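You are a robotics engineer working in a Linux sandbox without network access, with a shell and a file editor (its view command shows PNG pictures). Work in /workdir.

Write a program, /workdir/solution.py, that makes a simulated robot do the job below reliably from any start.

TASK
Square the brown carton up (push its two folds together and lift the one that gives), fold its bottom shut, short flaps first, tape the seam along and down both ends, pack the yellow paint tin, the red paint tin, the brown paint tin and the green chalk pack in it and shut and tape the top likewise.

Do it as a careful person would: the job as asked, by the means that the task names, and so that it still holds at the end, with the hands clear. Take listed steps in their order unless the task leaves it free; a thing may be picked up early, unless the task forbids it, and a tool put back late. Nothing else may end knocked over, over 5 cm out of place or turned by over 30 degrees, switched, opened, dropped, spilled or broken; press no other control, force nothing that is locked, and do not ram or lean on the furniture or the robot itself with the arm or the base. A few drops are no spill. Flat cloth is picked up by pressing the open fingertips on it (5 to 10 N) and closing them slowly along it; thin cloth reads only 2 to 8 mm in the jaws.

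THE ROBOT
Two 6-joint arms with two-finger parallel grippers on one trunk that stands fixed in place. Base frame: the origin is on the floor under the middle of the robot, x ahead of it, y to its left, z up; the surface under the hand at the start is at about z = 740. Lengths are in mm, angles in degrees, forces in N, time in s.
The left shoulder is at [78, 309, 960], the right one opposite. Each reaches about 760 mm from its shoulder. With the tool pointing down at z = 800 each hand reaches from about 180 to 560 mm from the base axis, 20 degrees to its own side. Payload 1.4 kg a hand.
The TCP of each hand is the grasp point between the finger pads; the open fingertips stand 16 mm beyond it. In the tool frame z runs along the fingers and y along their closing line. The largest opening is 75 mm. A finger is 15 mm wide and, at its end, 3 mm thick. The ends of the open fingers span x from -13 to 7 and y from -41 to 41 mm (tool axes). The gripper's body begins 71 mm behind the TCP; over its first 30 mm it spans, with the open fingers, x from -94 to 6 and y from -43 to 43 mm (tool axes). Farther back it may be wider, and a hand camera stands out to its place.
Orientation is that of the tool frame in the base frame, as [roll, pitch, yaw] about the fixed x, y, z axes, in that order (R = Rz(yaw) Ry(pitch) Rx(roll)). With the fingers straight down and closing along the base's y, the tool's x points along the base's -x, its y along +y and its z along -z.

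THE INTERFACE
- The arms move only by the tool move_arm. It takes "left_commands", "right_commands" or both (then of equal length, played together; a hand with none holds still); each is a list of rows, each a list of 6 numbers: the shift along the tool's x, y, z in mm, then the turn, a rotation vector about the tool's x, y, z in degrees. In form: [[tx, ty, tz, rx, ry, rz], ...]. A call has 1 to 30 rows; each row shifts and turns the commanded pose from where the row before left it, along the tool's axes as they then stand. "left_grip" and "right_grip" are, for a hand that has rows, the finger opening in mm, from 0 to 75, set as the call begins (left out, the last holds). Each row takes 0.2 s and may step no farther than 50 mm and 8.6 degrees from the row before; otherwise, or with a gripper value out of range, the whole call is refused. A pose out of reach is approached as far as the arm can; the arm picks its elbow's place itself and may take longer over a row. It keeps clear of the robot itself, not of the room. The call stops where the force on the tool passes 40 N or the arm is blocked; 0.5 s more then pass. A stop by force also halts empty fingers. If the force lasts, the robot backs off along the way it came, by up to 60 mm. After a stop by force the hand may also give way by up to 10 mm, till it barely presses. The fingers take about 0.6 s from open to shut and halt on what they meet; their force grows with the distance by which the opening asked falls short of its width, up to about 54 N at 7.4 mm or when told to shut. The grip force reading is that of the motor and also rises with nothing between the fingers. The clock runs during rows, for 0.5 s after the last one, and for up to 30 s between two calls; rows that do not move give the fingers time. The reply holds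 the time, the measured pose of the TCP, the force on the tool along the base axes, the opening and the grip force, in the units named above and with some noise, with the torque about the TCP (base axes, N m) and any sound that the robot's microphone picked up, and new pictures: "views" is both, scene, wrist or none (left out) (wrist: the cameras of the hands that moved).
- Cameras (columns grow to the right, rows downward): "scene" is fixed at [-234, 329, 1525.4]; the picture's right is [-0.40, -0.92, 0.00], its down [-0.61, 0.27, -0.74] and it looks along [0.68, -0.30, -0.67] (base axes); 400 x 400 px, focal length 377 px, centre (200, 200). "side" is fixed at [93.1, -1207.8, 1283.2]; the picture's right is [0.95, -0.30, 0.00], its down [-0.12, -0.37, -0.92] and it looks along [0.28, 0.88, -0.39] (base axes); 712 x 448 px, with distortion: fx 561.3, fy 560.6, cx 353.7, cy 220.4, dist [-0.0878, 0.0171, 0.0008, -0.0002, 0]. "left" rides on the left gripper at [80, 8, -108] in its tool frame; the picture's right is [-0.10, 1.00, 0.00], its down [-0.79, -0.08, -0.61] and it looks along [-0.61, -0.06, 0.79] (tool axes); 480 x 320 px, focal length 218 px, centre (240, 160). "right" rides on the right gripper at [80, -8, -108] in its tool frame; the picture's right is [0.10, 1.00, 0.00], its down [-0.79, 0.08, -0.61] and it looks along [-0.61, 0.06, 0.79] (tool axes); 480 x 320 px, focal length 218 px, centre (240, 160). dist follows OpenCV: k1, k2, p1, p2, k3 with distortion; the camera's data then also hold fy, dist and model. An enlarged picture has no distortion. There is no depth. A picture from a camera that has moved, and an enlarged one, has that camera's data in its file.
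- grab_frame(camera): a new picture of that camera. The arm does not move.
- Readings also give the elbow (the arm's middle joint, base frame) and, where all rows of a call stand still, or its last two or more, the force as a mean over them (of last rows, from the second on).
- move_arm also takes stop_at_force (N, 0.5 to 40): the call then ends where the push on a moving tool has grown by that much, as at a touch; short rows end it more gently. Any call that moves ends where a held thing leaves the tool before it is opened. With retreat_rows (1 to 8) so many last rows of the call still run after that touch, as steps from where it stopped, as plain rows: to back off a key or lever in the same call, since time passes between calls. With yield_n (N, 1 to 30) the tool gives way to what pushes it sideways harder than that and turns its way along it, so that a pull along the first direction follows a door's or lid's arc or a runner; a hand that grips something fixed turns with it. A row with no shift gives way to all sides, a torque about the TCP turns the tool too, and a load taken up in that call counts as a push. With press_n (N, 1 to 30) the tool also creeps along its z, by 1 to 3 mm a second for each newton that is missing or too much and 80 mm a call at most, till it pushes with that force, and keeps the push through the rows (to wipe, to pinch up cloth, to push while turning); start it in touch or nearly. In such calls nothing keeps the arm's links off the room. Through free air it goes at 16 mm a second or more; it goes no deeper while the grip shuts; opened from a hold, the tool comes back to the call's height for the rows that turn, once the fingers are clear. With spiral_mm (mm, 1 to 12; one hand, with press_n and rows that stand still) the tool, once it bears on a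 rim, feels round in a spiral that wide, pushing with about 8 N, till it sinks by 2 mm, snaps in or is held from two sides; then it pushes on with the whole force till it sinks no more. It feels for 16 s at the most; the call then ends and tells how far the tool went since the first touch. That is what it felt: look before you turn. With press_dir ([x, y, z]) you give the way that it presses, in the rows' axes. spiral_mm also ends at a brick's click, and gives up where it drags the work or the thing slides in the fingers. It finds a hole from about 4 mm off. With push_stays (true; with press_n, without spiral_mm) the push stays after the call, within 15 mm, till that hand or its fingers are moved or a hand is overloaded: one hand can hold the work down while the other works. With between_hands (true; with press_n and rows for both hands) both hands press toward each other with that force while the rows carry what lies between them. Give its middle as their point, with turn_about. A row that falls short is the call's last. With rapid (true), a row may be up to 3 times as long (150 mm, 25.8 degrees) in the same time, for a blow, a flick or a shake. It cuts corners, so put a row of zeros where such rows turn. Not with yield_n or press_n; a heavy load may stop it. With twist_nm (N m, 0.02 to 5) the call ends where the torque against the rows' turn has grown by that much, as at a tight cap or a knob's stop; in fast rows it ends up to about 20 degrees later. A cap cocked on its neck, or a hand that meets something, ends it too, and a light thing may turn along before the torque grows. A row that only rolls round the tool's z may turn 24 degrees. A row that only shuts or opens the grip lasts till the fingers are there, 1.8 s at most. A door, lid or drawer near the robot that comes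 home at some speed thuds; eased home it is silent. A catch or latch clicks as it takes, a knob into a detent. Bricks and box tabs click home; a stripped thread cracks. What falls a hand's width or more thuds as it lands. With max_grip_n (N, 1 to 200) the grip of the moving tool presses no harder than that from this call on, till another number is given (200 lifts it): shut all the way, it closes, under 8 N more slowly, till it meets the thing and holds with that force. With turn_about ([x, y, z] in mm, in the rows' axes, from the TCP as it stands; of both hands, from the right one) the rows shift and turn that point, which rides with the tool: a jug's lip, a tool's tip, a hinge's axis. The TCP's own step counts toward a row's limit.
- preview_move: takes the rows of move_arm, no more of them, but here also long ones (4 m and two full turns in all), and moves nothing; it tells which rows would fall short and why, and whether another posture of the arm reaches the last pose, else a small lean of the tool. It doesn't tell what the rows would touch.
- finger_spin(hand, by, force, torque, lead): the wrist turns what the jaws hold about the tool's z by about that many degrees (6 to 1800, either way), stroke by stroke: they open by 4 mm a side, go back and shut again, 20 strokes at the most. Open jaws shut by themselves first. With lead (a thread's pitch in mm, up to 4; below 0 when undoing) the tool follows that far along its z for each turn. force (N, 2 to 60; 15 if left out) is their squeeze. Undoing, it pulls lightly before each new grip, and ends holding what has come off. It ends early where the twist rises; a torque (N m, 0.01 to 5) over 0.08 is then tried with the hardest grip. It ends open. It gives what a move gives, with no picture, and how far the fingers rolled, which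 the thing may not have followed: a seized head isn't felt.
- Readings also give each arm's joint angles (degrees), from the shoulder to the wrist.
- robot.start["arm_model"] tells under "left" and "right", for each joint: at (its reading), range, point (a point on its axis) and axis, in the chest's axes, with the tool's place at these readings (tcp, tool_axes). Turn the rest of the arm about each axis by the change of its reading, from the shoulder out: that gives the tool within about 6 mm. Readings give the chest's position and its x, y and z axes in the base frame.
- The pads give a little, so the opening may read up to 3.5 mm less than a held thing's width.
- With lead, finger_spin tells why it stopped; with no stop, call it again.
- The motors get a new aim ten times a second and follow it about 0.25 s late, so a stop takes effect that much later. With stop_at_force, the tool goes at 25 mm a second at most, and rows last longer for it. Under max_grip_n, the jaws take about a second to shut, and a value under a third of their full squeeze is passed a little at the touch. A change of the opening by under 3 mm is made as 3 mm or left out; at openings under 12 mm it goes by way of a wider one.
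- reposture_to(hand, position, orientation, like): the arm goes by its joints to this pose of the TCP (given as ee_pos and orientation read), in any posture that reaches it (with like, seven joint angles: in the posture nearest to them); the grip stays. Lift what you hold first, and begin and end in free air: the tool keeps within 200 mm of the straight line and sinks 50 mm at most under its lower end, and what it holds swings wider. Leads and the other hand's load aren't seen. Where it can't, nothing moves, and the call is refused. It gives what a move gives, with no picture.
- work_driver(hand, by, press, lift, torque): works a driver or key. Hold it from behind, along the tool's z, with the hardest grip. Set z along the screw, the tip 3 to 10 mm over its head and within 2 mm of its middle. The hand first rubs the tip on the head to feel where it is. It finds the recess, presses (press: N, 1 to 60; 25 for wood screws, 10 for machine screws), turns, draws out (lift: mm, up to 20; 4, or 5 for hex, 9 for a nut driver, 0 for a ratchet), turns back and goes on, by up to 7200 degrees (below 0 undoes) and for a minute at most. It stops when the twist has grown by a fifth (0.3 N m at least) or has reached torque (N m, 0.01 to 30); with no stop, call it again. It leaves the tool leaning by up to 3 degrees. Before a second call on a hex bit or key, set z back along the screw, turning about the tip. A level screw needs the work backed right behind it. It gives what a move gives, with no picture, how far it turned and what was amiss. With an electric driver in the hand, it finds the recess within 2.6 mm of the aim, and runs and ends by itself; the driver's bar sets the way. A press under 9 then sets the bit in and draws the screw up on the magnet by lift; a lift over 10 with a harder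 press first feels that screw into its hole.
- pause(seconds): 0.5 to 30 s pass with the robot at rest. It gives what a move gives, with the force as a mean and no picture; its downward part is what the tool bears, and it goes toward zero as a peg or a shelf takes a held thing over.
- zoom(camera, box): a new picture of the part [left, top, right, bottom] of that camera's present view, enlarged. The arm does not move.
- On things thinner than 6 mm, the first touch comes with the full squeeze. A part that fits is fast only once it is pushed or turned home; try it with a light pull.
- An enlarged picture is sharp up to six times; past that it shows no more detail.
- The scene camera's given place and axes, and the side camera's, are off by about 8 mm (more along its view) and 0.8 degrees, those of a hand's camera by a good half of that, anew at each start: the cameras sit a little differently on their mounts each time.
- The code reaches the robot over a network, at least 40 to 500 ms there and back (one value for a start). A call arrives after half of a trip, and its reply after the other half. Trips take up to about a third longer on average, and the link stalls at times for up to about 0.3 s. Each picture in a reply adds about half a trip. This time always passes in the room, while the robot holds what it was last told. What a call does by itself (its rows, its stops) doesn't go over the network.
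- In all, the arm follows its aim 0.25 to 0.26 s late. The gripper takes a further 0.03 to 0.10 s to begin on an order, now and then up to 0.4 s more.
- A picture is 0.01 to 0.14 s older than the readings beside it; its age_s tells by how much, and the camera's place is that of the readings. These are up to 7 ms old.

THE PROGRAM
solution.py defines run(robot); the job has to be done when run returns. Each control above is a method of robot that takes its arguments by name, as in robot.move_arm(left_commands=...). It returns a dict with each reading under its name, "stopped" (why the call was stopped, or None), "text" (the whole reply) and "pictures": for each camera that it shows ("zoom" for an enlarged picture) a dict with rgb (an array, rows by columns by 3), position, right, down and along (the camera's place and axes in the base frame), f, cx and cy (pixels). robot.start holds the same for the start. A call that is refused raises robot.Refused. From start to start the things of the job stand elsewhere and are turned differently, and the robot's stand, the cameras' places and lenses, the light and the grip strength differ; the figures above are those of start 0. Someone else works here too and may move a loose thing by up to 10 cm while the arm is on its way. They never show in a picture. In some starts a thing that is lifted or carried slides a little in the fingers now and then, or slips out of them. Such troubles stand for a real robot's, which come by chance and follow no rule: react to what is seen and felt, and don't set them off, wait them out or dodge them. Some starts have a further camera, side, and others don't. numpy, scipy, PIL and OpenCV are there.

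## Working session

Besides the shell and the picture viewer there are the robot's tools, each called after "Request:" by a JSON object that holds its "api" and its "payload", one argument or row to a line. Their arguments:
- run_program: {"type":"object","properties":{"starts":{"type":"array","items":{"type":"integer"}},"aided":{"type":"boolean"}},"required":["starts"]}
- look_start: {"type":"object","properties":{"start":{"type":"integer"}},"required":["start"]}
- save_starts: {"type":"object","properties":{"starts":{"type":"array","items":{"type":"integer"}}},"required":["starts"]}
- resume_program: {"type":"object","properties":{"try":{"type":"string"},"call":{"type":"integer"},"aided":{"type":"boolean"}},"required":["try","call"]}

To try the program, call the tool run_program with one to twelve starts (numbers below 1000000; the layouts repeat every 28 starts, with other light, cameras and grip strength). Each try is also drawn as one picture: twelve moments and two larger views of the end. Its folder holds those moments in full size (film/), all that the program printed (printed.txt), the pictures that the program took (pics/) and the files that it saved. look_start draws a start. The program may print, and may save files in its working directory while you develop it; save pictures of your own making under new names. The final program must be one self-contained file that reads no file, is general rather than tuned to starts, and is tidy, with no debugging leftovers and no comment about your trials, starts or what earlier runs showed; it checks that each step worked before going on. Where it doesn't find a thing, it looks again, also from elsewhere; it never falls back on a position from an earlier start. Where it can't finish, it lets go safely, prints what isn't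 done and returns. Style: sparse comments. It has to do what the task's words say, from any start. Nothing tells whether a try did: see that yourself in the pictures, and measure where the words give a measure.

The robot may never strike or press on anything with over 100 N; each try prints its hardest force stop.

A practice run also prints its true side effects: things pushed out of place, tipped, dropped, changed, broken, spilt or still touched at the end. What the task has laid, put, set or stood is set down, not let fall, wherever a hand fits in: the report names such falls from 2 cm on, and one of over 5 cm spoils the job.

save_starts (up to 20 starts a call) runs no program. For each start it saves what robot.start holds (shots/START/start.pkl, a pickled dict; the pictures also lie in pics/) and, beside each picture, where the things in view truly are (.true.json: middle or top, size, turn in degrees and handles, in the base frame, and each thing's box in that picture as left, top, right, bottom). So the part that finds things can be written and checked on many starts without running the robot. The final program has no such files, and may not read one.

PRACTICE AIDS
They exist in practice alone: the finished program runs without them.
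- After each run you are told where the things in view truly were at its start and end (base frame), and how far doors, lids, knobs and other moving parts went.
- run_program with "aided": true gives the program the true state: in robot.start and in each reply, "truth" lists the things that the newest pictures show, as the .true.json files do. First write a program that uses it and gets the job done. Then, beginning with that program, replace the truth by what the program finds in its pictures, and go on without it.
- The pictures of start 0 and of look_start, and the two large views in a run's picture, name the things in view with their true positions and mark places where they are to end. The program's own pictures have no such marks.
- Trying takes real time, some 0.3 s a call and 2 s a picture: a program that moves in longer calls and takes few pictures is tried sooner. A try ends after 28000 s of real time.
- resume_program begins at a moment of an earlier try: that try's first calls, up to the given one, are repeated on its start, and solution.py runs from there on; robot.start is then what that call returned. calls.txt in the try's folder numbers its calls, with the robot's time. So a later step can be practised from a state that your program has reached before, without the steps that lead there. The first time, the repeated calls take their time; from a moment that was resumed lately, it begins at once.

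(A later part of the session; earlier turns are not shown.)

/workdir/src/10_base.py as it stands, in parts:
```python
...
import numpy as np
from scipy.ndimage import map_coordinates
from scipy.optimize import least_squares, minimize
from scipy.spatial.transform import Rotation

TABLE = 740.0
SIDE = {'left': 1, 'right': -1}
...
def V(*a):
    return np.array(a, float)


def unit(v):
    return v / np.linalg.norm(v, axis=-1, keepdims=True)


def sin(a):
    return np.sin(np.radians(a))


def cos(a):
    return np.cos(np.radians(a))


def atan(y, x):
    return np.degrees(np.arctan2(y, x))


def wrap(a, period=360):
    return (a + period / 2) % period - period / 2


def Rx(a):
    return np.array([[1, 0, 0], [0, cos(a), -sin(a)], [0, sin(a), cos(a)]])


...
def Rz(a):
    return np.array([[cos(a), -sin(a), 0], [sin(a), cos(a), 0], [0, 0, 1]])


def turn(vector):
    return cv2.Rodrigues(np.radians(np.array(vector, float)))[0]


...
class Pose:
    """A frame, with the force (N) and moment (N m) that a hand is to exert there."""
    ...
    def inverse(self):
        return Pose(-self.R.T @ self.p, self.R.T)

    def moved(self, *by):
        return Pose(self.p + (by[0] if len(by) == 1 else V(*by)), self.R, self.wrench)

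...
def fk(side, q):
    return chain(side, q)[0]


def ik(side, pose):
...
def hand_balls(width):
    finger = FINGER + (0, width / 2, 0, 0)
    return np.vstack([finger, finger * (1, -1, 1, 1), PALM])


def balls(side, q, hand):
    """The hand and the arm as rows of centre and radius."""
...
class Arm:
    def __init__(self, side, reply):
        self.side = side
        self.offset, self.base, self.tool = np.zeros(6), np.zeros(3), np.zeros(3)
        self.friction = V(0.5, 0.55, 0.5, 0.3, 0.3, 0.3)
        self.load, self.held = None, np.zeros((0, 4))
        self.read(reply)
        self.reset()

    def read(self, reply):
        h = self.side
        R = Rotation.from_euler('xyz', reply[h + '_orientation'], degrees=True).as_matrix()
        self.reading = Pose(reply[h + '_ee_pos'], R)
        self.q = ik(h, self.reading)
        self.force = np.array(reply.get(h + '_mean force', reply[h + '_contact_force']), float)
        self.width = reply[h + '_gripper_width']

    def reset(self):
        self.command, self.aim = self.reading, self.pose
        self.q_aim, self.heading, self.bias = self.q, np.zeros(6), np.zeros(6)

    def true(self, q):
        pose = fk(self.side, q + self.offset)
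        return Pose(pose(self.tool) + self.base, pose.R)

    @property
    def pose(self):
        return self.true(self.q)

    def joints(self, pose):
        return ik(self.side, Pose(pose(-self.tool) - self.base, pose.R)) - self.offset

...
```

Request:
{"api": "run_program", "payload": {
  "starts": [0,1,15,20,22],
  "aided": true
}}

```text
start 0: the program ran to its end; ended at 109 s after 69 calls; force stops 0; side effects: none; picture: runs/088_start0/film.png
truly, at the start (base frame, mm): yellow paint tin middle [368.0, 18.0, 759.0], turned 62.0 degrees; brown carton inside top [350.0, -192.0, 813.0], turned -110.0 degrees; red paint tin middle [369.0, 192.0, 759.0], turned 145.0 degrees; brown paint tin middle [469.0, 87.0, 759.0], turned 75.0 degrees; green chalk pack middle [279.0, 107.0, 753.0], turned -117.0 degrees; brown carton back wall middle [343.0, -339.0, 751.0], turned to 178.0 degrees (shut 90.0, open 0.0); brown carton back bottom flap middle [262.0, -309.0, 751.0], turned to 0.0 degrees (shut 90.0, open 0.0); brown carton left wall middle [402.0, -180.0, 748.0], turned to 2.0 degrees (shut 90.0, open 0.0); brown carton front bottom flap middle [311.0, -178.0, 742.0], turned to 0.0 degrees (shut 90.0, open 0.0); brown carton left bottom flap middle [325.0, -151.0, 748.0], turned to 0.0 degrees (shut 90.0, open 0.0); brown carton right wall middle [332.0, -367.0, 744.0], turned to 2.0 degrees (shut 90.0, open 0.0); brown carton right bottom flap middle [255.0, -338.0, 744.0], turned to -0.0 degrees (shut 90.0, open 0.0); brown carton back top flap middle [423.0, -369.0, 751.0], turned to 0.0 degrees (shut 90.0, open 0.0); brown carton front top flap middle [472.0, -238.0, 742.0], turned to 0.0 degrees (shut 90.0, open 0.0);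 brown carton left top flap middle [479.0, -209.0, 748.0], turned to 0.0 degrees (shut 90.0, open 0.0); brown carton right top flap middle [409.0, -396.0, 744.0], turned to -0.0 degrees (shut 90.0, open 0.0)
truly, at the end (base frame, mm): brown carton middle [391.0, -208.0, 742.0], turned -110.0 degrees; yellow paint tin middle [368.0, 18.0, 759.0], turned 62.0 degrees; brown carton inside top [350.0, -192.0, 813.0], turned -110.0 degrees; red paint tin middle [369.0, 192.0, 759.0], turned 145.0 degrees; brown paint tin middle [469.0, 87.0, 759.0], turned 75.0 degrees; green chalk pack middle [279.0, 107.0, 753.0], turned -117.0 degrees; brown carton right wall middle [332.0, -367.0, 744.0], turned to 2.0 degrees (shut 90.0, open 0.0); brown carton back wall middle [343.0, -339.0, 751.0], turned to 178.0 degrees (shut 90.0, open 0.0); brown carton right bottom flap middle [255.0, -338.0, 744.0], turned to -0.0 degrees (shut 90.0, open 0.0); brown carton back bottom flap middle [262.0, -309.0, 751.0], turned to 0.0 degrees (shut 90.0, open 0.0); brown carton right top flap middle [409.0, -396.0, 744.0], turned to -0.0 degrees (shut 90.0, open 0.0); brown carton back top flap middle [423.0, -369.0, 751.0], turned to 0.0 degrees (shut 90.0, open 0.0); brown carton front bottom flap middle [311.0, -178.0, 742.0], turned to 0.0 degrees (shut 90.0, open 0.0); red tape gun middle [455.0, -594.0, 769.0], turned -11.0 degrees; brown carton left wall middle [402.0, -180.0, 748.0], turned to 2.0 degrees (shut 90.0, open 0.0); brown carton front top flap middle [472.0, -238.0, 742.0], turned to 0.0 degrees (shut 90.0, open 0.0)
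truly, parts that move: brown carton back wall turns from 90 (shut) to 0 (open) degrees: 178 at the start, 178 to 178 on the way, 178 at the end; brown carton back bottom flap turns from 90 (shut) to 0 (open) degrees: 0 at the start, 0 to 0 on the way, 0 at the end; brown carton left wall turns from 90 (shut) to 0 (open) degrees: 2 at the start, 2 to 2 on the way, 2 at the end; brown carton front bottom flap turns from 90 (shut) to 0 (open) degrees: 0 at the start, 0 to 0 on the way, 0 at the end; brown carton left bottom flap turns from 90 (shut) to 0 (open) degrees: 0 at the start, 0 to 0 on the way, 0 at the end; brown carton right wall turns from 90 (shut) to 0 (open) degrees: 2 at the start, 2 to 2 on the way, 2 at the end; brown carton right bottom flap turns from 90 (shut) to 0 (open) degrees: -0 at the start, -0 to -0 on the way, -0 at the end; brown carton back top flap turns from 90 (shut) to 0 (open) degrees: 0 at the start, 0 to 0 on the way, 0 at the end

start 1: the program ran to its end; ended at 116 s after 68 calls; force stops 0; side effects: none; picture: runs/088_start1/film.png
truly, at the start (base frame, mm): brown carton middle [385.0, -263.0, 742.0], turned -16.0 degrees; yellow paint tin middle [330.0, 47.0, 759.0], turned -167.0 degrees; brown carton inside top [373.0, -306.0, 813.0], turned -16.0 degrees; red paint tin middle [389.0, -61.0, 759.0], turned 134.0 degrees; brown paint tin middle [468.0, 123.0, 759.0], turned 118.0 degrees; green chalk pack middle [378.0, 167.0, 753.0], turned 123.0 degrees; brown carton left wall middle [356.0, -255.0, 748.0], turned to 2.0 degrees (shut 90.0, open 0.0); brown carton left top flap middle [380.0, -175.0, 748.0], turned to 0.0 degrees (shut 90.0, open 0.0); brown carton front top flap middle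 [410.0, -180.0, 742.0], turned to 0.0 degrees (shut 90.0, open 0.0); brown carton left bottom flap middle [333.0, -334.0, 748.0], turned to 0.0 degrees (shut 90.0, open 0.0); brown carton front bottom flap middle [361.0, -346.0, 742.0], turned to 0.0 degrees (shut 90.0, open 0.0); brown carton back wall middle [519.0, -303.0, 751.0], turned to 178.0 degrees (shut 90.0, open 0.0); brown carton back top flap middle [544.0, -220.0, 751.0], turned to 0.0 degrees (shut 90.0, open 0.0); brown carton back bottom flap middle [495.0, -385.0, 751.0], turned to 0.0 degrees (shut 90.0, open 0.0); brown carton right bottom flap middle [525.0, -390.0, 744.0], turned to -0.0 degrees (shut 90.0, open 0.0); red tape gun middle [479.0, -561.0, 769.0], turned -12.0 degrees
truly, at the end (base frame, mm): brown carton middle [385.0, -263.0, 742.0], turned -16.0 degrees; yellow paint tin middle [330.0, 47.0, 759.0], turned -167.0 degrees; brown carton inside top [373.0, -306.0, 813.0], turned -16.0 degrees; red paint tin middle [389.0, -61.0, 759.0], turned 134.0 degrees; brown paint tin middle [468.0, 123.0, 759.0], turned 118.0 degrees; green chalk pack middle [378.0, 167.0, 753.0], turned 123.0 degrees; brown carton left bottom flap middle [333.0, -334.0, 748.0], turned to 0.0 degrees (shut 90.0, open 0.0); brown carton front bottom flap middle [361.0, -346.0, 742.0], turned to 0.0 degrees (shut 90.0, open 0.0); brown carton left wall middle [356.0, -255.0, 748.0], turned to 2.0 degrees (shut 90.0, open 0.0); brown carton back bottom flap middle [495.0, -385.0, 751.0], turned to 0.0 degrees (shut 90.0, open 0.0); brown carton right bottom flap middle [525.0, -390.0, 744.0], turned to -0.0 degrees (shut 90.0, open 0.0); brown carton left top flap middle [380.0, -175.0, 748.0], turned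 to 0.0 degrees (shut 90.0, open 0.0); brown carton back wall middle [519.0, -303.0, 751.0], turned to 178.0 degrees (shut 90.0, open 0.0); red tape gun middle [479.0, -561.0, 769.0], turned -12.0 degrees; brown carton front top flap middle [410.0, -180.0, 742.0], turned to 0.0 degrees (shut 90.0, open 0.0); brown carton back top flap middle [544.0, -220.0, 751.0], turned to 0.0 degrees (shut 90.0, open 0.0)
truly, parts that move: brown carton left wall turns from 90 (shut) to 0 (open) degrees: 2 at the start, 2 to 2 on the way, 2 at the end; brown carton left top flap turns from 90 (shut) to 0 (open) degrees: 0 at the start, 0 to 0 on the way, 0 at the end; brown carton front top flap turns from 90 (shut) to 0 (open) degrees: 0 at the start, 0 to 0 on the way, 0 at the end; brown carton left bottom flap turns from 90 (shut) to 0 (open) degrees: 0 at the start, 0 to 0 on the way, 0 at the end; brown carton front bottom flap turns from 90 (shut) to 0 (open) degrees: 0 at the start, 0 to 0 on the way, 0 at the end; brown carton back wall turns from 90 (shut) to 0 (open) degrees: 178 at the start, 178 to 178 on the way, 178 at the end; brown carton back top flap turns from 90 (shut) to 0 (open) degrees: 0 at the start, 0 to 0 on the way, 0 at the end; brown carton back bottom flap turns from 90 (shut) to 0 (open) degrees: 0 at the start, 0 to 0 on the way, 0 at the end

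start 15: the program ran to its end; ended at 122 s after 68 calls; force stops 0; side effects: none; picture: runs/088_start15/film.png
truly, at the start (base frame, mm): brown carton middle [522.0, -98.0, 742.0], turned -106.0 degrees; yellow paint tin middle [654.0, 166.0, 759.0], turned -15.0 degrees; brown carton inside top [479.0, -86.0, 813.0], turned -106.0 degrees; red paint tin middle [504.0, 137.0, 759.0], turned 4.0 degrees; brown paint tin middle [751.0, 244.0, 759.0], turned -104.0 degrees; green chalk pack middle [408.0, 116.0, 753.0], turned 134.0 degrees; brown carton back bottom flap middle [400.0, -209.0, 751.0], turned to 0.0 degrees (shut 90.0, open 0.0); brown carton front bottom flap middle [439.0, -74.0, 742.0], turned to 0.0 degrees (shut 90.0, open 0.0); brown carton right bottom flap middle [396.0, -239.0, 744.0], turned to -0.0 degrees (shut 90.0, open 0.0); brown carton left bottom flap middle [451.0, -47.0, 748.0], turned to 0.0 degrees (shut 90.0, open 0.0); brown carton back wall middle [483.0, -233.0, 751.0], turned to 178.0 degrees (shut 90.0, open 0.0); brown carton right wall middle [475.0, -262.0, 744.0], turned to 2.0 degrees (shut 90.0, open 0.0); brown carton left wall middle [530.0, -69.0, 748.0], turned to 2.0 degrees (shut 90.0, open 0.0); brown carton back top flap middle [566.0, -257.0, 751.0], turned to 0.0 degrees (shut 90.0, open 0.0); brown carton right top flap middle [554.0, -285.0, 744.0], turned to -0.0 degrees (shut 90.0, open 0.0); brown carton front top flap middle [605.0, -122.0, 742.0], turned to 0.0 degrees (shut 90.0, open 0.0)
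truly, at the end (base frame, mm): brown carton middle [522.0, -98.0, 742.0], turned -106.0 degrees; yellow paint tin middle [654.0, 166.0, 759.0], turned -15.0 degrees; brown carton inside top [479.0, -86.0, 813.0], turned -106.0 degrees; red paint tin middle [504.0, 137.0, 759.0], turned 4.0 degrees; brown paint tin middle [751.0, 244.0, 759.0], turned -104.0 degrees; green chalk pack middle [408.0, 116.0, 753.0], turned 134.0 degrees; brown carton right bottom flap middle [396.0, -239.0, 744.0], turned to -0.0 degrees (shut 90.0, open 0.0); brown carton back bottom flap middle [400.0, -209.0, 751.0], turned to 0.0 degrees (shut 90.0, open 0.0); brown carton right wall middle [475.0, -262.0, 744.0], turned to 2.0 degrees (shut 90.0, open 0.0); brown carton back wall middle [483.0, -233.0, 751.0], turned to 178.0 degrees (shut 90.0, open 0.0); brown carton right top flap middle [554.0, -285.0, 744.0], turned to -0.0 degrees (shut 90.0, open 0.0); red tape gun middle [570.0, -493.0, 769.0], turned 1.0 degrees; brown carton back top flap middle [566.0, -257.0, 751.0], turned to 0.0 degrees (shut 90.0, open 0.0)
truly, parts that move: brown carton back bottom flap turns from 90 (shut) to 0 (open) degrees: 0 at the start, 0 to 0 on the way, 0 at the end; brown carton front bottom flap turns from 90 (shut) to 0 (open) degrees: 0 at the start, 0 to 0 on the way, 0 at the end; brown carton right bottom flap turns from 90 (shut) to 0 (open) degrees: -0 at the start, -0 to -0 on the way, -0 at the end; brown carton left bottom flap turns from 90 (shut) to 0 (open) degrees: 0 at the start, 0 to 0 on the way, 0 at the end; brown carton back wall turns from 90 (shut) to 0 (open) degrees: 178 at the start, 178 to 178 on the way, 178 at the end; brown carton right wall turns from 90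 (shut) to 0 (open) degrees: 2 at the start, 2 to 2 on the way, 2 at the end; brown carton left wall turns from 90 (shut) to 0 (open) degrees: 2 at the start, 2 to 2 on the way, 2 at the end; brown carton back top flap turns from 90 (shut) to 0 (open) degrees: 0 at the start, 0 to 0 on the way, 0 at the end

start 20: the program ran to its end; ended at 114 s after 68 calls; force stops 0; side effects: none; picture: runs/088_start20/film.png
truly, at the start (base frame, mm): brown carton middle [429.0, -110.0, 742.0], turned 10.0 degrees; yellow paint tin middle [593.0, 124.0, 759.0], turned -49.0 degrees; brown carton inside top [436.0, -154.0, 813.0], turned 10.0 degrees; red paint tin middle [365.0, 180.0, 759.0], turned -156.0 degrees; brown paint tin middle [584.0, 248.0, 759.0], turned -100.0 degrees; green chalk pack middle [308.0, 79.0, 753.0], turned -107.0 degrees; brown carton left wall middle [399.0, -115.0, 748.0], turned to 2.0 degrees (shut 90.0, open 0.0); brown carton left bottom flap middle [413.0, -196.0, 748.0], turned to 0.0 degrees (shut 90.0, open 0.0); brown carton left top flap middle [386.0, -34.0, 748.0], turned to 0.0 degrees (shut 90.0, open 0.0); brown carton front bottom flap middle [443.0, -195.0, 742.0], turned to 0.0 degrees (shut 90.0, open 0.0); brown carton front top flap middle [415.0, -25.0, 742.0], turned to 0.0 degrees (shut 90.0, open 0.0); brown carton back wall middle [567.0, -87.0, 751.0], turned to 178.0 degrees (shut 90.0, open 0.0); brown carton back bottom flap middle [581.0, -172.0, 751.0], turned to 0.0 degrees (shut 90.0, open 0.0); brown carton back top flap middle [553.0, -2.0, 751.0], turned to 0.0 degrees (shut 90.0, open 0.0); brown carton right bottom flap middle [610.0, -163.0, 744.0], turned to -0.0 degrees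 (shut 90.0, open 0.0); brown carton right top flap middle [583.0, 0.0, 744.0], turned to -0.0 degrees (shut 90.0, open 0.0)
truly, at the end (base frame, mm): brown carton middle [429.0, -110.0, 742.0], turned 10.0 degrees; yellow paint tin middle [593.0, 124.0, 759.0], turned -49.0 degrees; brown carton inside top [436.0, -154.0, 813.0], turned 10.0 degrees; red paint tin middle [365.0, 180.0, 759.0], turned -156.0 degrees; brown paint tin middle [584.0, 248.0, 759.0], turned -100.0 degrees; green chalk pack middle [308.0, 79.0, 753.0], turned -107.0 degrees; red tape gun middle [432.0, -538.0, 769.0], turned 20.0 degrees; brown carton left bottom flap middle [413.0, -196.0, 748.0], turned to 0.0 degrees (shut 90.0, open 0.0); brown carton front bottom flap middle [443.0, -195.0, 742.0], turned to 0.0 degrees (shut 90.0, open 0.0); brown carton left wall middle [399.0, -115.0, 748.0], turned to 2.0 degrees (shut 90.0, open 0.0)
truly, parts that move: brown carton left wall turns from 90 (shut) to 0 (open) degrees: 2 at the start, 2 to 2 on the way, 2 at the end; brown carton left bottom flap turns from 90 (shut) to 0 (open) degrees: 0 at the start, 0 to 0 on the way, 0 at the end; brown carton left top flap turns from 90 (shut) to 0 (open) degrees: 0 at the start, 0 to 0 on the way, 0 at the end; brown carton front bottom flap turns from 90 (shut) to 0 (open) degrees: 0 at the start, 0 to 0 on the way, 0 at the end; brown carton front top flap turns from 90 (shut) to 0 (open) degrees: 0 at the start, 0 to 0 on the way, 0 at the end; brown carton back wall turns from 90 (shut) to 0 (open) degrees: 178 at the start, 178 to 178 on the way, 178 at the end; brown carton back bottom flap turns from 90 (shut) to 0 (open) degrees: 0 at the start, 0 to 0 on the way, 0 at the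 end; brown carton back top flap turns from 90 (shut) to 0 (open) degrees: 0 at the start, 0 to 0 on the way, 0 at the end

start 22: the program ran to its end; ended at 123 s after 70 calls; force stops 0; side effects: none; picture: runs/088_start22/film.png
truly, at the start (base frame, mm): brown carton middle [431.0, -86.0, 742.0], turned -89.0 degrees; yellow paint tin middle [446.0, 144.0, 759.0], turned 32.0 degrees; brown carton inside top [387.0, -87.0, 813.0], turned -89.0 degrees; red paint tin middle [575.0, 233.0, 759.0], turned -71.0 degrees; brown paint tin middle [301.0, 122.0, 759.0], turned 94.0 degrees; green chalk pack middle [640.0, 99.0, 753.0], turned -87.0 degrees; brown carton front bottom flap middle [345.0, -88.0, 742.0], turned to 0.0 degrees (shut 90.0, open 0.0); brown carton left bottom flap middle [348.0, -58.0, 748.0], turned to 0.0 degrees (shut 90.0, open 0.0); brown carton back bottom flap middle [348.0, -228.0, 751.0], turned to 0.0 degrees (shut 90.0, open 0.0); brown carton right bottom flap middle [352.0, -258.0, 744.0], turned to -0.0 degrees (shut 90.0, open 0.0); brown carton left wall middle [431.0, -56.0, 748.0], turned to 2.0 degrees (shut 90.0, open 0.0); brown carton back wall middle [434.0, -226.0, 751.0], turned to 178.0 degrees (shut 90.0, open 0.0); brown carton right wall middle [435.0, -256.0, 744.0], turned to 2.0 degrees (shut 90.0, open 0.0); brown carton left top flap middle [513.0, -55.0, 748.0], turned to 0.0 degrees (shut 90.0, open 0.0); brown carton front top flap middle [518.0, -85.0, 742.0], turned to 0.0 degrees (shut 90.0, open 0.0); brown carton back top flap middle [520.0, -224.0, 751.0], turned to 0.0 degrees (shut 90.0, open 0.0)
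truly, at the end (base frame, mm): yellow paint tin middle [446.0, 144.0, 759.0], turned 32.0 degrees; brown carton inside top [387.0, -87.0, 813.0], turned -89.0 degrees; red paint tin middle [575.0, 233.0, 759.0], turned -71.0 degrees; brown paint tin middle [301.0, 122.0, 759.0], turned 94.0 degrees; green chalk pack middle [640.0, 99.0, 753.0], turned -87.0 degrees; red tape gun middle [433.0, -502.0, 769.0], turned -11.0 degrees; brown carton right bottom flap middle [352.0, -258.0, 744.0], turned to -0.0 degrees (shut 90.0, open 0.0); brown carton back bottom flap middle [348.0, -228.0, 751.0], turned to 0.0 degrees (shut 90.0, open 0.0); brown carton right wall middle [435.0, -256.0, 744.0], turned to 2.0 degrees (shut 90.0, open 0.0); brown carton back wall middle [434.0, -226.0, 751.0], turned to 178.0 degrees (shut 90.0, open 0.0); brown carton right top flap middle [517.0, -255.0, 744.0], turned to -0.0 degrees (shut 90.0, open 0.0); brown carton back top flap middle [520.0, -224.0, 751.0], turned to 0.0 degrees (shut 90.0, open 0.0); brown carton front bottom flap middle [345.0, -88.0, 742.0], turned to 0.0 degrees (shut 90.0, open 0.0)
truly, parts that move: brown carton front bottom flap turns from 90 (shut) to 0 (open) degrees: 0 at the start, 0 to 0 on the way, 0 at the end; brown carton left bottom flap turns from 90 (shut) to 0 (open) degrees: 0 at the start, 0 to 0 on the way, 0 at the end; brown carton back bottom flap turns from 90 (shut) to 0 (open) degrees: 0 at the start, 0 to 0 on the way, 0 at the end; brown carton right bottom flap turns from 90 (shut) to 0 (open) degrees: -0 at the start, -0 to -0 on the way, -0 at the end; brown carton left wall turns from 90 (shut) to 0 (open) degrees: 2 at the start, 2 to 2 on the way, 2 at the end; brown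 carton back wall turns from 90 (shut) to 0 (open) degrees: 178 at the start, 178 to 178 on the way, 178 at the end; brown carton right wall turns from 90 (shut) to 0 (open) degrees: 2 at the start, 2 to 2 on the way, 2 at the end; brown carton left top flap turns from 90 (shut) to 0 (open) degrees: 0 at the start, 0 to 0 on the way, 0 at the end
```

```bash
cd /workdir; ls -d runs/088*
```

```text
runs/088_start0
runs/088_start1
runs/088_start15
runs/088_start20
runs/088_start22
```

```bash
cd /workdir && cat > tools/data.py <<'EOF'
import pickle,glob,sys,time
exec(open('/workdir/src/10_base.py').read())
np.set_printoptions(precision=2,suppress=True,linewidth=200)
RUNS=['087_start3']+['088_start%d'%i for i in (0,1,15,20,22)]
def load(run):
    log,T,(c,yaw)=pickle.load(open(f'/workdir/runs/{run}/log.pkl','rb')); return log,T,c,yaw
EOF
python3 - <<'EOF'
exec(open('/workdir/tools/data.py').read())
for run in RUNS:
    log,T,c,yaw=load(run)
    for h in SIDE:
        W=[];C=[];U=[]
        for tag,hh,r in log:
            if hh!=h: continue
            f=cv2.GaussianBlur(r['pictures'][h]['rgb'].astype(np.float32),(0,0),1)+4; l=np.log(f); a=l[...,0]-l[...,1]; b=l[...,1]-l[...,2]
            m=f[...,2]>np.percentile(f[...,2],88); W.append([np.median(a[m]),np.median(b[m]),np.median(f[m][:,1])])
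            ok=(f.max(2)<252)&(abs(b)<.2); m=ok&(f[...,2]>np.percentile(f[...,2][ok],80)); U.append([np.median(a[m]),np.median(b[m])])
            m=(abs(a-W[-1][0]-.18)<.09)&(abs(b-W[-1][1]-.3)<.12)&(f[...,1]>.45*W[-1][2]); C.append([np.median(a[m]),np.median(b[m]),np.median(f[m][:,1])])
        W,C,U=map(np.array,(W,C,U)); print(run[4:],h,'white',np.median(W,0),W.std(0),'uns',np.median(U,0),U.std(0),'card',np.median(C,0),C.std(0))
print({k:v for k,v in T['carton leaflet'].items()}); print(T['red tape gun'])
for run in RUNS: T=load(run)[1]; print(run,T['carton leaflet']['centre'],T['carton leaflet']['yaw'],[k for k in T if 'flap' not in k and 'wall' not in k and 'tin' not in k])
EOF
```

```text
start3 left white [ -0.02   0.04 209.78] [ 0.    0.01 12.52] uns [-0.02  0.04] [0.   0.01] card [  0.15   0.3  148.5 ] [ 0.02  0.   12.29]
start3 right white [  0.02   0.05 246.7 ] [ 0.01  0.01 10.11] uns [0.03 0.05] [0.01 0.02] card [  0.2    0.33 174.86] [ 0.01  0.   10.89]
start0 left white [  0.01   0.04 229.16] [0.   0.   9.53] uns [0.01 0.04] [0. 0.] card [  0.18   0.31 150.46] [0.01 0.   7.94]
start0 right white [  0.01   0.05 223.96] [ 0.    0.01 12.24] uns [0.01 0.05] [0. 0.] card [  0.19   0.32 145.68] [ 0.01  0.01 11.65]
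start1 left white [ -0.02   0.04 195.93] [ 0.    0.   12.36] uns [-0.02  0.04] [0. 0.] card [  0.16   0.31 134.51] [0.01 0.   8.74]
start1 right white [ -0.     0.04 214.11] [ 0.    0.   10.07] uns [-0.    0.04] [0. 0.] card [  0.18   0.31 146.13] [0.   0.   9.61]
start15 left white [ -0.01   0.07 178.75] [ 0.    0.01 10.99] uns [-0.01  0.07] [0.   0.01] card [  0.17   0.35 121.77] [0.   0.   5.32]
start15 right white [  0.01   0.09 199.23] [ 0.    0.   11.04] uns [0.01 0.09] [0. 0.] card [  0.18   0.37 136.32] [0.   0.01 6.53]
start20 left white [  0.01   0.07 247.93] [ 0.    0.01 12.89] uns [0.01 0.07] [0.   0.01] card [  0.18   0.35 164.36] [0.   0.01 9.55]
start20 right white [  0.     0.07 205.71] [0.   0.   8.73] uns [-0.    0.07] [0. 0.] card [  0.18   0.34 137.36] [0.   0.01 7.73]
start22 left white [  0.05   0.09 172.75] [0.   0.   9.57] uns [0.05 0.09] [0. 0.] card [  0.23   0.37 113.22] [0.   0.   8.13]
start22 right white [  0.03   0.07 190.96] [ 0.    0.   11.35] uns [0.03 0.07] [0. 0.] card [  0.22   0.35 128.36] [0.   0.   9.53]Traceback (most recent call last):
  File "<stdin>", line 13, in <module>
KeyError: 'carton leaflet'
```

```bash
cd /workdir && cat > src/20_sight.py <<'EOF'


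# ---------------------------------------------------------------- sight

def ramp(x, low, high):
    return np.clip((x - low) / (high - low), 0, 1)


def sample(image, pixels, outside=0.0):
    flat = (pixels.reshape(-1, pixels.shape[-2], 2) - 0.5).astype(np.float32)
    values = cv2.remap(image, flat, None, cv2.INTER_LINEAR, borderValue=(outside,) * 3)
    return values.reshape(pixels.shape[:-1] + image.shape[2:])


class View:
    """A hand camera's picture, with a map for each colour, judged against the pale table."""

    def __init__(self, picture, arm, robot_balls):
        self.arm, self.q = arm, arm.q
        self.f, self.centre = picture['f'], V(picture['cx'], picture['cy'])
        self.rgb = cv2.GaussianBlur(picture['rgb'].astype(np.float32), (0, 0), 0.7)
        tone = np.log(self.rgb + 4)
        tone -= np.median(tone[tone[..., 2] >= np.percentile(tone[..., 2], 88)], axis=0)
        a, b, light = tone[..., 0] - tone[..., 1], tone[..., 1] - tone[..., 2], tone.mean(2)
        hue, depth = atan(b, a), np.hypot(a, b)

        def colour(low, high, pale, deep):
            off = np.abs(wrap(hue - (low + high) / 2)) - (high - low) / 2
            return ramp(off, 10, 0) * ramp(depth, pale, deep)

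        self.maps = {
            'card': colour(44, 70, 0.08, 0.28),
            'tape': colour(48, 68, 0.42, 0.55),
            'yellow': colour(72, 90, 0.3, 0.7) * ramp(light, -1.3, -1.0),
            'red': colour(-8, 15, 0.15, 0.4),
            'brown': colour(24, 40, 0.08, 0.25) * ramp(light, -0.2, -0.45),
            'green': colour(112, 150, 0.12, 0.35),
            'pale': ramp(depth, 0.2, 0.12) * ramp(light, -0.6, -0.4),
            'ink': ramp(light, -0.2, -0.45)}
        self.maps['gun'] = np.maximum(self.maps['red'], self.maps['tape'])
        hidden = np.zeros(light.shape, np.uint8)
        centres = self.camera().inverse()(robot_balls[:, :3])
        for (x, y, z), r in zip(centres, robot_balls[:, 3]):
            if z > r + 15:
                cv2.circle(hidden, np.int32(self.centre + V(x, y) * self.f / z).tolist(), int(self.f * r / z) + 2, 1, -1)
        hidden |= cv2.dilate(cv2.erode(np.uint8((light < -1) & (b < 0.08) & (a < 0.08)), np.ones((4, 4))), np.ones((9, 9)))
        self.shown = np.float32(1 - hidden)

    def camera(self):
        return self.arm.true(self.q) @ self.arm.mount

    def project(self, points):
        p = self.camera().inverse()(points)
        return self.centre + self.f * p[..., :2] / np.maximum(p[..., 2:], 1)

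    def outline(self, parts):
        """Points along the silhouette of convex parts: the two corners that each lies between, its share and normal."""
        pixels = self.project(np.vstack(parts))
        starts = np.cumsum([0] + [len(part) for part in parts])
        hulls = [i + cv2.convexHull(np.float32(pixels[i:j]), returnPoints=False)[:, 0] for i, j in zip(starts, starts[1:])]
        rows = []
        for hull in hulls:
            for i, j in zip(hull, np.roll(hull, -1)):
                n = int(min(np.linalg.norm(pixels[j] - pixels[i]), 600) / 5 + 0.7)
                rows += [(i, j, (k + 0.5) / n) for k in range(n)]
        i, j, t = np.reshape(rows, (-1, 3)).T
        i, j, t = np.int32(i), np.int32(j), t[:, None]
        corners = np.vstack(parts)
        points = self.project(corners[i] * (1 - t) + corners[j] * t)
        normals = unit(pixels[j] - pixels[i]) @ [[0, -1], [1, 0]]
        keep = ((points > 2) & (points < 2 * self.centre - 2)).all(1)
        for hull in hulls:
            edges = pixels[np.roll(hull, -1)] - pixels[hull]
            for out in (1, 3):
                spokes = (points + out * normals)[:, None] - pixels[hull]
                keep &= (spokes[..., 0] * edges[:, 1] - spokes[..., 1] * edges[:, 0]).max(1) > 0
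        return i[keep], j[keep], t[keep], points[keep], normals[keep]

    def edges(self, parts, colour, reach):
        """The outline's points that have an edge of this colour within reach, with where it lies, and their share."""
        i, j, t, points, normals = self.outline(parts)
        if not len(i):
            return i, j, t, points, normals, 0
        steps = np.arange(-reach - 4, reach + 4.1, 0.5)
        lines = points[:, None] + steps[:, None] * normals[:, None]
        like, shown = sample(self.maps[colour], lines), sample(self.shown, lines)
        window = lambda values, start: np.stack([values[:, start + k:len(steps) - 16 + start + k] for k in range(6)])
        clear = np.minimum(window(shown, 1).min(0), window(shown, 10).min(0)) > 0.9
        score = (window(like, 1).mean(0) - window(like, 10).mean(0)) * clear
        best = (score * (1 - 0.4 * (steps[8:-8] / reach) ** 2)).argmax(1)
        good = score[np.arange(len(i)), best] > 0.35
        near = points + steps[8 + best, None] * normals
        fine = np.arange(-3, 3.1, 0.25)
        rgb = sample(self.rgb, near[:, None] + fine[:, None] * normals[:, None])
        slope = np.einsum('nkc,nc->nk', rgb[:, 4:] - rgb[:, :-4], rgb[:, -1] - rgb[:, 0])
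        weight = np.maximum(slope - 0.6 * slope.max(1, keepdims=True), 1e-6)
        found = near + (weight @ fine[2:-2] / weight.sum(1))[:, None] * normals
        return i[good], j[good], t[good], found[good], normals[good], clear[:, len(steps) // 2 - 8].sum()


def fit(views, shape, colour, x, spread, reaches=(20, 12, 7, 4, 2.5), prior=None):
    """Fits the silhouette of shape(x) to the views. Returns x, the share of its outline seen there and x's doubt."""
    x, spread = np.array(x, float), np.array(spread, float)
    prior = x.copy() if prior is None else prior
    for reach in reaches:
        parts = shape(x)
        matches = [view.edges(parts, colour, reach) for view in views]

        def misses(x):
            corners = np.vstack(shape(x))
            return np.concatenate([((view.project(corners[i] * (1 - t) + corners[j] * t) - found) * normals).sum(1)
                                   for view, (i, j, t, found, normals, _) in zip(views, matches)])

        miss = misses(x)
        slopes = np.stack([(misses(x + step) - miss) * 100 for step in np.diag(spread / 100)], 1)
        change = np.zeros(len(x))
        for _ in range(8):
            weighted = slopes.T / (1 + ((miss + slopes @ change) / (0.3 * reach)) ** 2) / max(4, reach)
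            firmness = weighted @ slopes + np.eye(len(x))
            change = -np.linalg.solve(firmness, weighted @ miss + (x - prior) / spread)
        x = x + change * spread
    miss = misses(x)
    fit.miss = miss  #DEV
    return x, (np.abs(miss) < 2).sum() / max(sum(m[-1] for m in matches), 15), spread * np.diag(np.linalg.inv(firmness)) ** 0.5


def plan(views, colour, z, xs, ys):
    """The mean of a colour over the views, on a level grid at height z, and how many views show each cell."""
    points = np.stack(np.broadcast_arrays(xs[:, None], ys, z), -1)
    total, count = 0, 0
    for view in views:
        pixels = view.project(points)
        shown = sample(view.shown, pixels)
        total, count = total + shown * sample(view.maps[colour], pixels), count + shown
    return total / np.maximum(count, 0.5), count


def slab(xs, ys, zs):
    return V(*[(x, y, z) for x in xs for y in ys for z in zs])


def drum(radius, zs):
    return V(*[(radius * cos(a), radius * sin(a), z) for a in range(0, 360, 15) for z in zs])


def level(x, y, yaw=0, z=TABLE):
    return Pose((x, y, z), Rz(yaw))


def carton_parts(shear=90, bottom=(0, 0, 0, 0), top=(0, 0, 0, 0)):
    """Walls and flaps, going round from the front wall, about the middle of its inner face. y runs to the top."""
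    lean = V(140 * cos(shear), 0, 140 * sin(shear))
    corners = [V(-100, 0, 0), V(100, 0, 0), V(100, 0, 0) + lean, V(-100, 0, 0) + lean]
    parts = []
    for k, start in enumerate(corners):
        along = corners[(k + 1) % 4] - start
        width, way = np.linalg.norm(along), unit(along)
        wall = Pose(start, np.c_[way, V(0, 1, 0), np.cross(way, V(0, 1, 0))])
        parts.append(wall(slab((0, width), (-50.5, 50.5), (-3.5, 0))))
        for end, angle in ((-1, bottom[k]), (1, top[k])):
            flap = wall @ Pose((0, end * (50.5 - 3.5 * (k % 2)), 0), Rx(end * angle))
            parts.append(flap(slab((3, width - 3), (0, end * 71), (-3.5, 0))))
    return parts


def flat_carton(x, y, yaw):
    return [level(x, y, yaw, TABLE + 3.5)(part) for part in carton_parts(2.2)]
EOF
python3 - <<'EOF'
s=open('/workdir/src/10_base.py').read()
s=s.replace("""        self.offset, self.base, self.tool = np.zeros(6), np.zeros(3), np.zeros(3)
""","""        self.offset, self.base, self.sag = np.zeros(6), np.zeros(3), np.zeros(6)
""")
s=s.replace("""        self.read(reply)
        self.reset()
""","""        self.read(reply)
        self.reset()
        picture = reply['pictures'][side]
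        axes = Rotation.from_matrix(np.c_[picture['right'], picture['down'], picture['along']]).as_matrix()
        self.mount = self.reading.inverse() @ Pose(picture['position'], axes)
""")
s=s.replace("""        pose = fk(self.side, q + self.offset)
        return Pose(pose(self.tool) + self.base, pose.R)
""","""        return fk(self.side, q + self.offset).moved(self.base)
""")
s=s.replace("ik(self.side, Pose(pose(-self.tool) - self.base, pose.R)) - self.offset","ik(self.side, pose.moved(-self.base)) - self.offset")
s=s.replace("from scipy.ndimage import map_coordinates\nfrom scipy.optimize import least_squares, minimize\n","")
open('/workdir/src/10_base.py','w').write(s)
EOF
grep -n "def grav" -A12 tools/calfit.py
cat >> tools/data.py <<'EOF'
exec(open('/workdir/src/20_sight.py').read())
def setup(run):
    log,T,c,yaw=load(run); arms={h:Arm(h,next(r for t,hh,r in log if hh==h)) for h in SIDE}; views=[]
    for tag,h,r in log:
        if h=='scene': continue
        for a in arms.values(): a.read(r)
        B=np.vstack([balls(k,a.q,hand_balls(a.width)) for k,a in arms.items()])
        v=View(r['pictures'][h],arms[h],B); v.tag=tag; v.raw=r['pictures'][h]['rgb']; views.append(v)
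    return arms,views,T,c,yaw
def draw(views,parts,colour,reach=3,cols=4,out='/workdir/scratch/a.png',scale=1):
    ims=[]
    for v in views:
        im=cv2.resize(np.uint8(v.rgb*(0.6+0.4*v.shown[...,None])),None,fx=scale,fy=scale)
        for P,col in (parts if isinstance(parts[0],tuple) else [(parts,colour)]):
            for p in v.outline(P)[3]: cv2.circle(im,np.int32(p*scale).tolist(),1,(0,0,255),-1)
            for p in v.edges(P,col,reach)[3]: cv2.circle(im,np.int32(p*scale).tolist(),1,(255,0,255),-1)
        ims.append(im)
    ims+=[ims[0]*0]*(-len(ims)%cols)
    cv2.imwrite(out,np.vstack([np.hstack(ims[i:i+cols]) for i in range(0,len(ims),cols)])[...,::-1])
EOF
cat > scratch/c1.py <<'EOF'
exec(open('/workdir/tools/data.py').read())
for run in RUNS:
    arms,views,T,c,yaw=setup(run); M={h:a.mount for h,a in arms.items()}; t0=time.time()
    def shape(x):
        for h,p in zip(SIDE,x[3:].reshape(2,-1)):
            a=arms[h]; a.offset,a.base,a.mount=p[:6],p[6:9],M[h]@Pose(p[9:12],turn(p[12:15]))
        return flat_carton(*x[:3])
    x,q,d=fit(views,shape,'card',np.r_[c[:2]+10,yaw+3,np.zeros(30)],[30,30,6]+2*([1.5]*3+[3]*3+[10]*3+[4]*3+[.5]*3),(40,30,20,12,7,4,2.5,2))
    print(run,'t %.1f'%(time.time()-t0),x[:3]-np.r_[c[:2],yaw],d[:3],'q %.2f'%q,len(fit.miss),'med %.2f mean %.2f'%(np.median(abs(fit.miss)),np.median(fit.miss)))
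    for k in (0,1): print('   ',x[3+15*k:18+15*k]); 
    print(' d ',d[3:18])
    if run==RUNS[0]: draw(views[::2][:12],shape(x),'card')
EOF
python3 scratch/c1.py
```

```text
16:def grav(h,q):
17-    def U(q):
18-        p,R,L=fk(h,q,True)
19-        return 9.81e-3*(1.5*(L[0][2]+L[1][2])/2+1.0*(L[1][2]+L[2][2])/2+0.45*L[3][2]+0.9*(p+R@V(-40,0,-110))[2])
20-    return np.array([-(U(q+0.01*e)-U(q))/np.radians(.01) for e in np.eye(6)])
21-if __name__=='__main__':
22-  for run,c,yaw in (('007_start6',(420,-60),-90),('007_start25',(446,-42),-90)):
23-    log=pickle.load(open(f'runs/{run}/log.pkl','rb'))
24-    for h in ('right','left'):
25-        D=[]
26-        for hh,r in log:
27-            if hh!=h: continue
28-            pic=r['pictures'][h]; p=V(*r[h+'_ee_pos']); x,n,e,sd=fit_cam(pic,c,yaw,p)
087_start3 t 1.8 [7.89 2.42 0.42] [6.94 9.08 0.81] q 0.90 2855 med 0.51 mean 0.00
    [-1.74  1.77  0.56 -1.07 -2.92 -0.26  6.02  1.03 10.55  1.05  2.58  1.33 -0.12  0.53  0.38]
    [ 0.05  0.2  -0.16 -3.44 -0.15 -0.38 -6.11  0.04  2.82 -6.37 -0.61 14.47 -0.44 -0.    0.24]
 d  [0.81 0.21 0.17 0.16 0.06 0.49 8.11 6.93 1.34 1.18 0.68 0.8  0.09 0.3  0.38]
088_start0 t 1.6 [0.85 6.59 1.36] [7.41 8.2  0.81] q 0.96 3402 med 0.57 mean -0.01
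    [-1.09  1.3  -0.03  3.81 -0.88 -0.52  8.93  4.34  3.33 -3.95 -4.23  4.86 -0.37 -0.05  0.15]
    [ 1.09  0.31 -0.13 -3.46 -0.38  4.18 -8.3  -3.81 -1.17  2.9   1.4  -2.17 -0.26 -0.44 -0.32]
 d  [0.81 0.17 0.2  0.2  0.07 0.49 8.19 6.91 1.58 1.12 0.62 0.59 0.09 0.3  0.38]
088_start1 t 1.5 [-6.78 -4.34 -1.21] [7.79 8.1  0.82] q 0.94 3454 med 0.52 mean -0.05
    [-0.09  1.76 -0.07 -1.41 -1.38  2.31 -4.59  2.02  8.89 -0.82 -1.28 -3.03  0.01  0.25  0.14]
    [-0.7  -0.16  0.23  2.72  0.95 -0.15  5.89  0.06 -4.23 -0.36  2.73 -4.63  0.39 -0.19 -0.14]
 d  [0.81 0.21 0.19 0.21 0.07 0.5  8.2  6.94 1.76 1.16 0.63 0.81 0.09 0.3  0.38]
088_start15 t 1.5 [-8.06 -2.19 -0.12] [7.04 9.17 0.81] q 0.89 3438 med 0.54 mean -0.01
    [-0.    2.12  0.01 -0.64 -0.63 -2.45 -3.27  0.85 13.04  2.27 -5.16  3.29 -0.56 -0.2  -0.17]
    [-0.48 -0.02  0.05  3.1   0.3   0.87  4.87  0.67 -4.41  1.91  7.44 -0.27  0.02 -0.41 -0.38]
 d  [0.81 0.21 0.2  0.21 0.07 0.49 8.12 6.94 1.65 1.2  0.72 0.72 0.11 0.3  0.38]
088_start20 t 1.5 [-3.31  4.63  0.01] [7.05 8.46 0.82] q 0.98 3683 med 0.45 mean -0.04
    [-0.32  0.32  0.08  0.71  0.35 -1.8  -0.04  1.16  0.35 -0.56 -5.38  0.37 -0.27  0.27  0.29]
    [-0.19  0.07  0.19  0.71 -1.02  3.24  1.4  -0.46 -0.92  4.46 -1.11  4.96 -0.38  0.11  0.  ]
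 d  [0.82 0.17 0.16 0.16 0.07 0.49 8.14 6.92 1.3  1.16 0.61 0.57 0.09 0.3  0.38]
088_start22 t 1.6 [-19.59   1.69   0.55] [6.99 8.35 0.82] q 0.97 3695 med 0.61 mean 0.04
    [-0.09  1.46  0.44  3.95  0.59 -0.52  2.87  1.09  5.66 -1.19  1.35 -4.96 -0.48  0.3   0.3 ]
    [ 0.57 -0.69  0.94  3.12  0.33 -0.32  0.22 -0.24 -3.45  3.02 -3.62  0.58 -0.31 -0.34 -0.4 ]
 d  [0.82 0.15 0.15 0.19 0.06 0.49 8.13 6.91 1.29 1.2  0.75 0.57 0.1  0.3  0.38]
```

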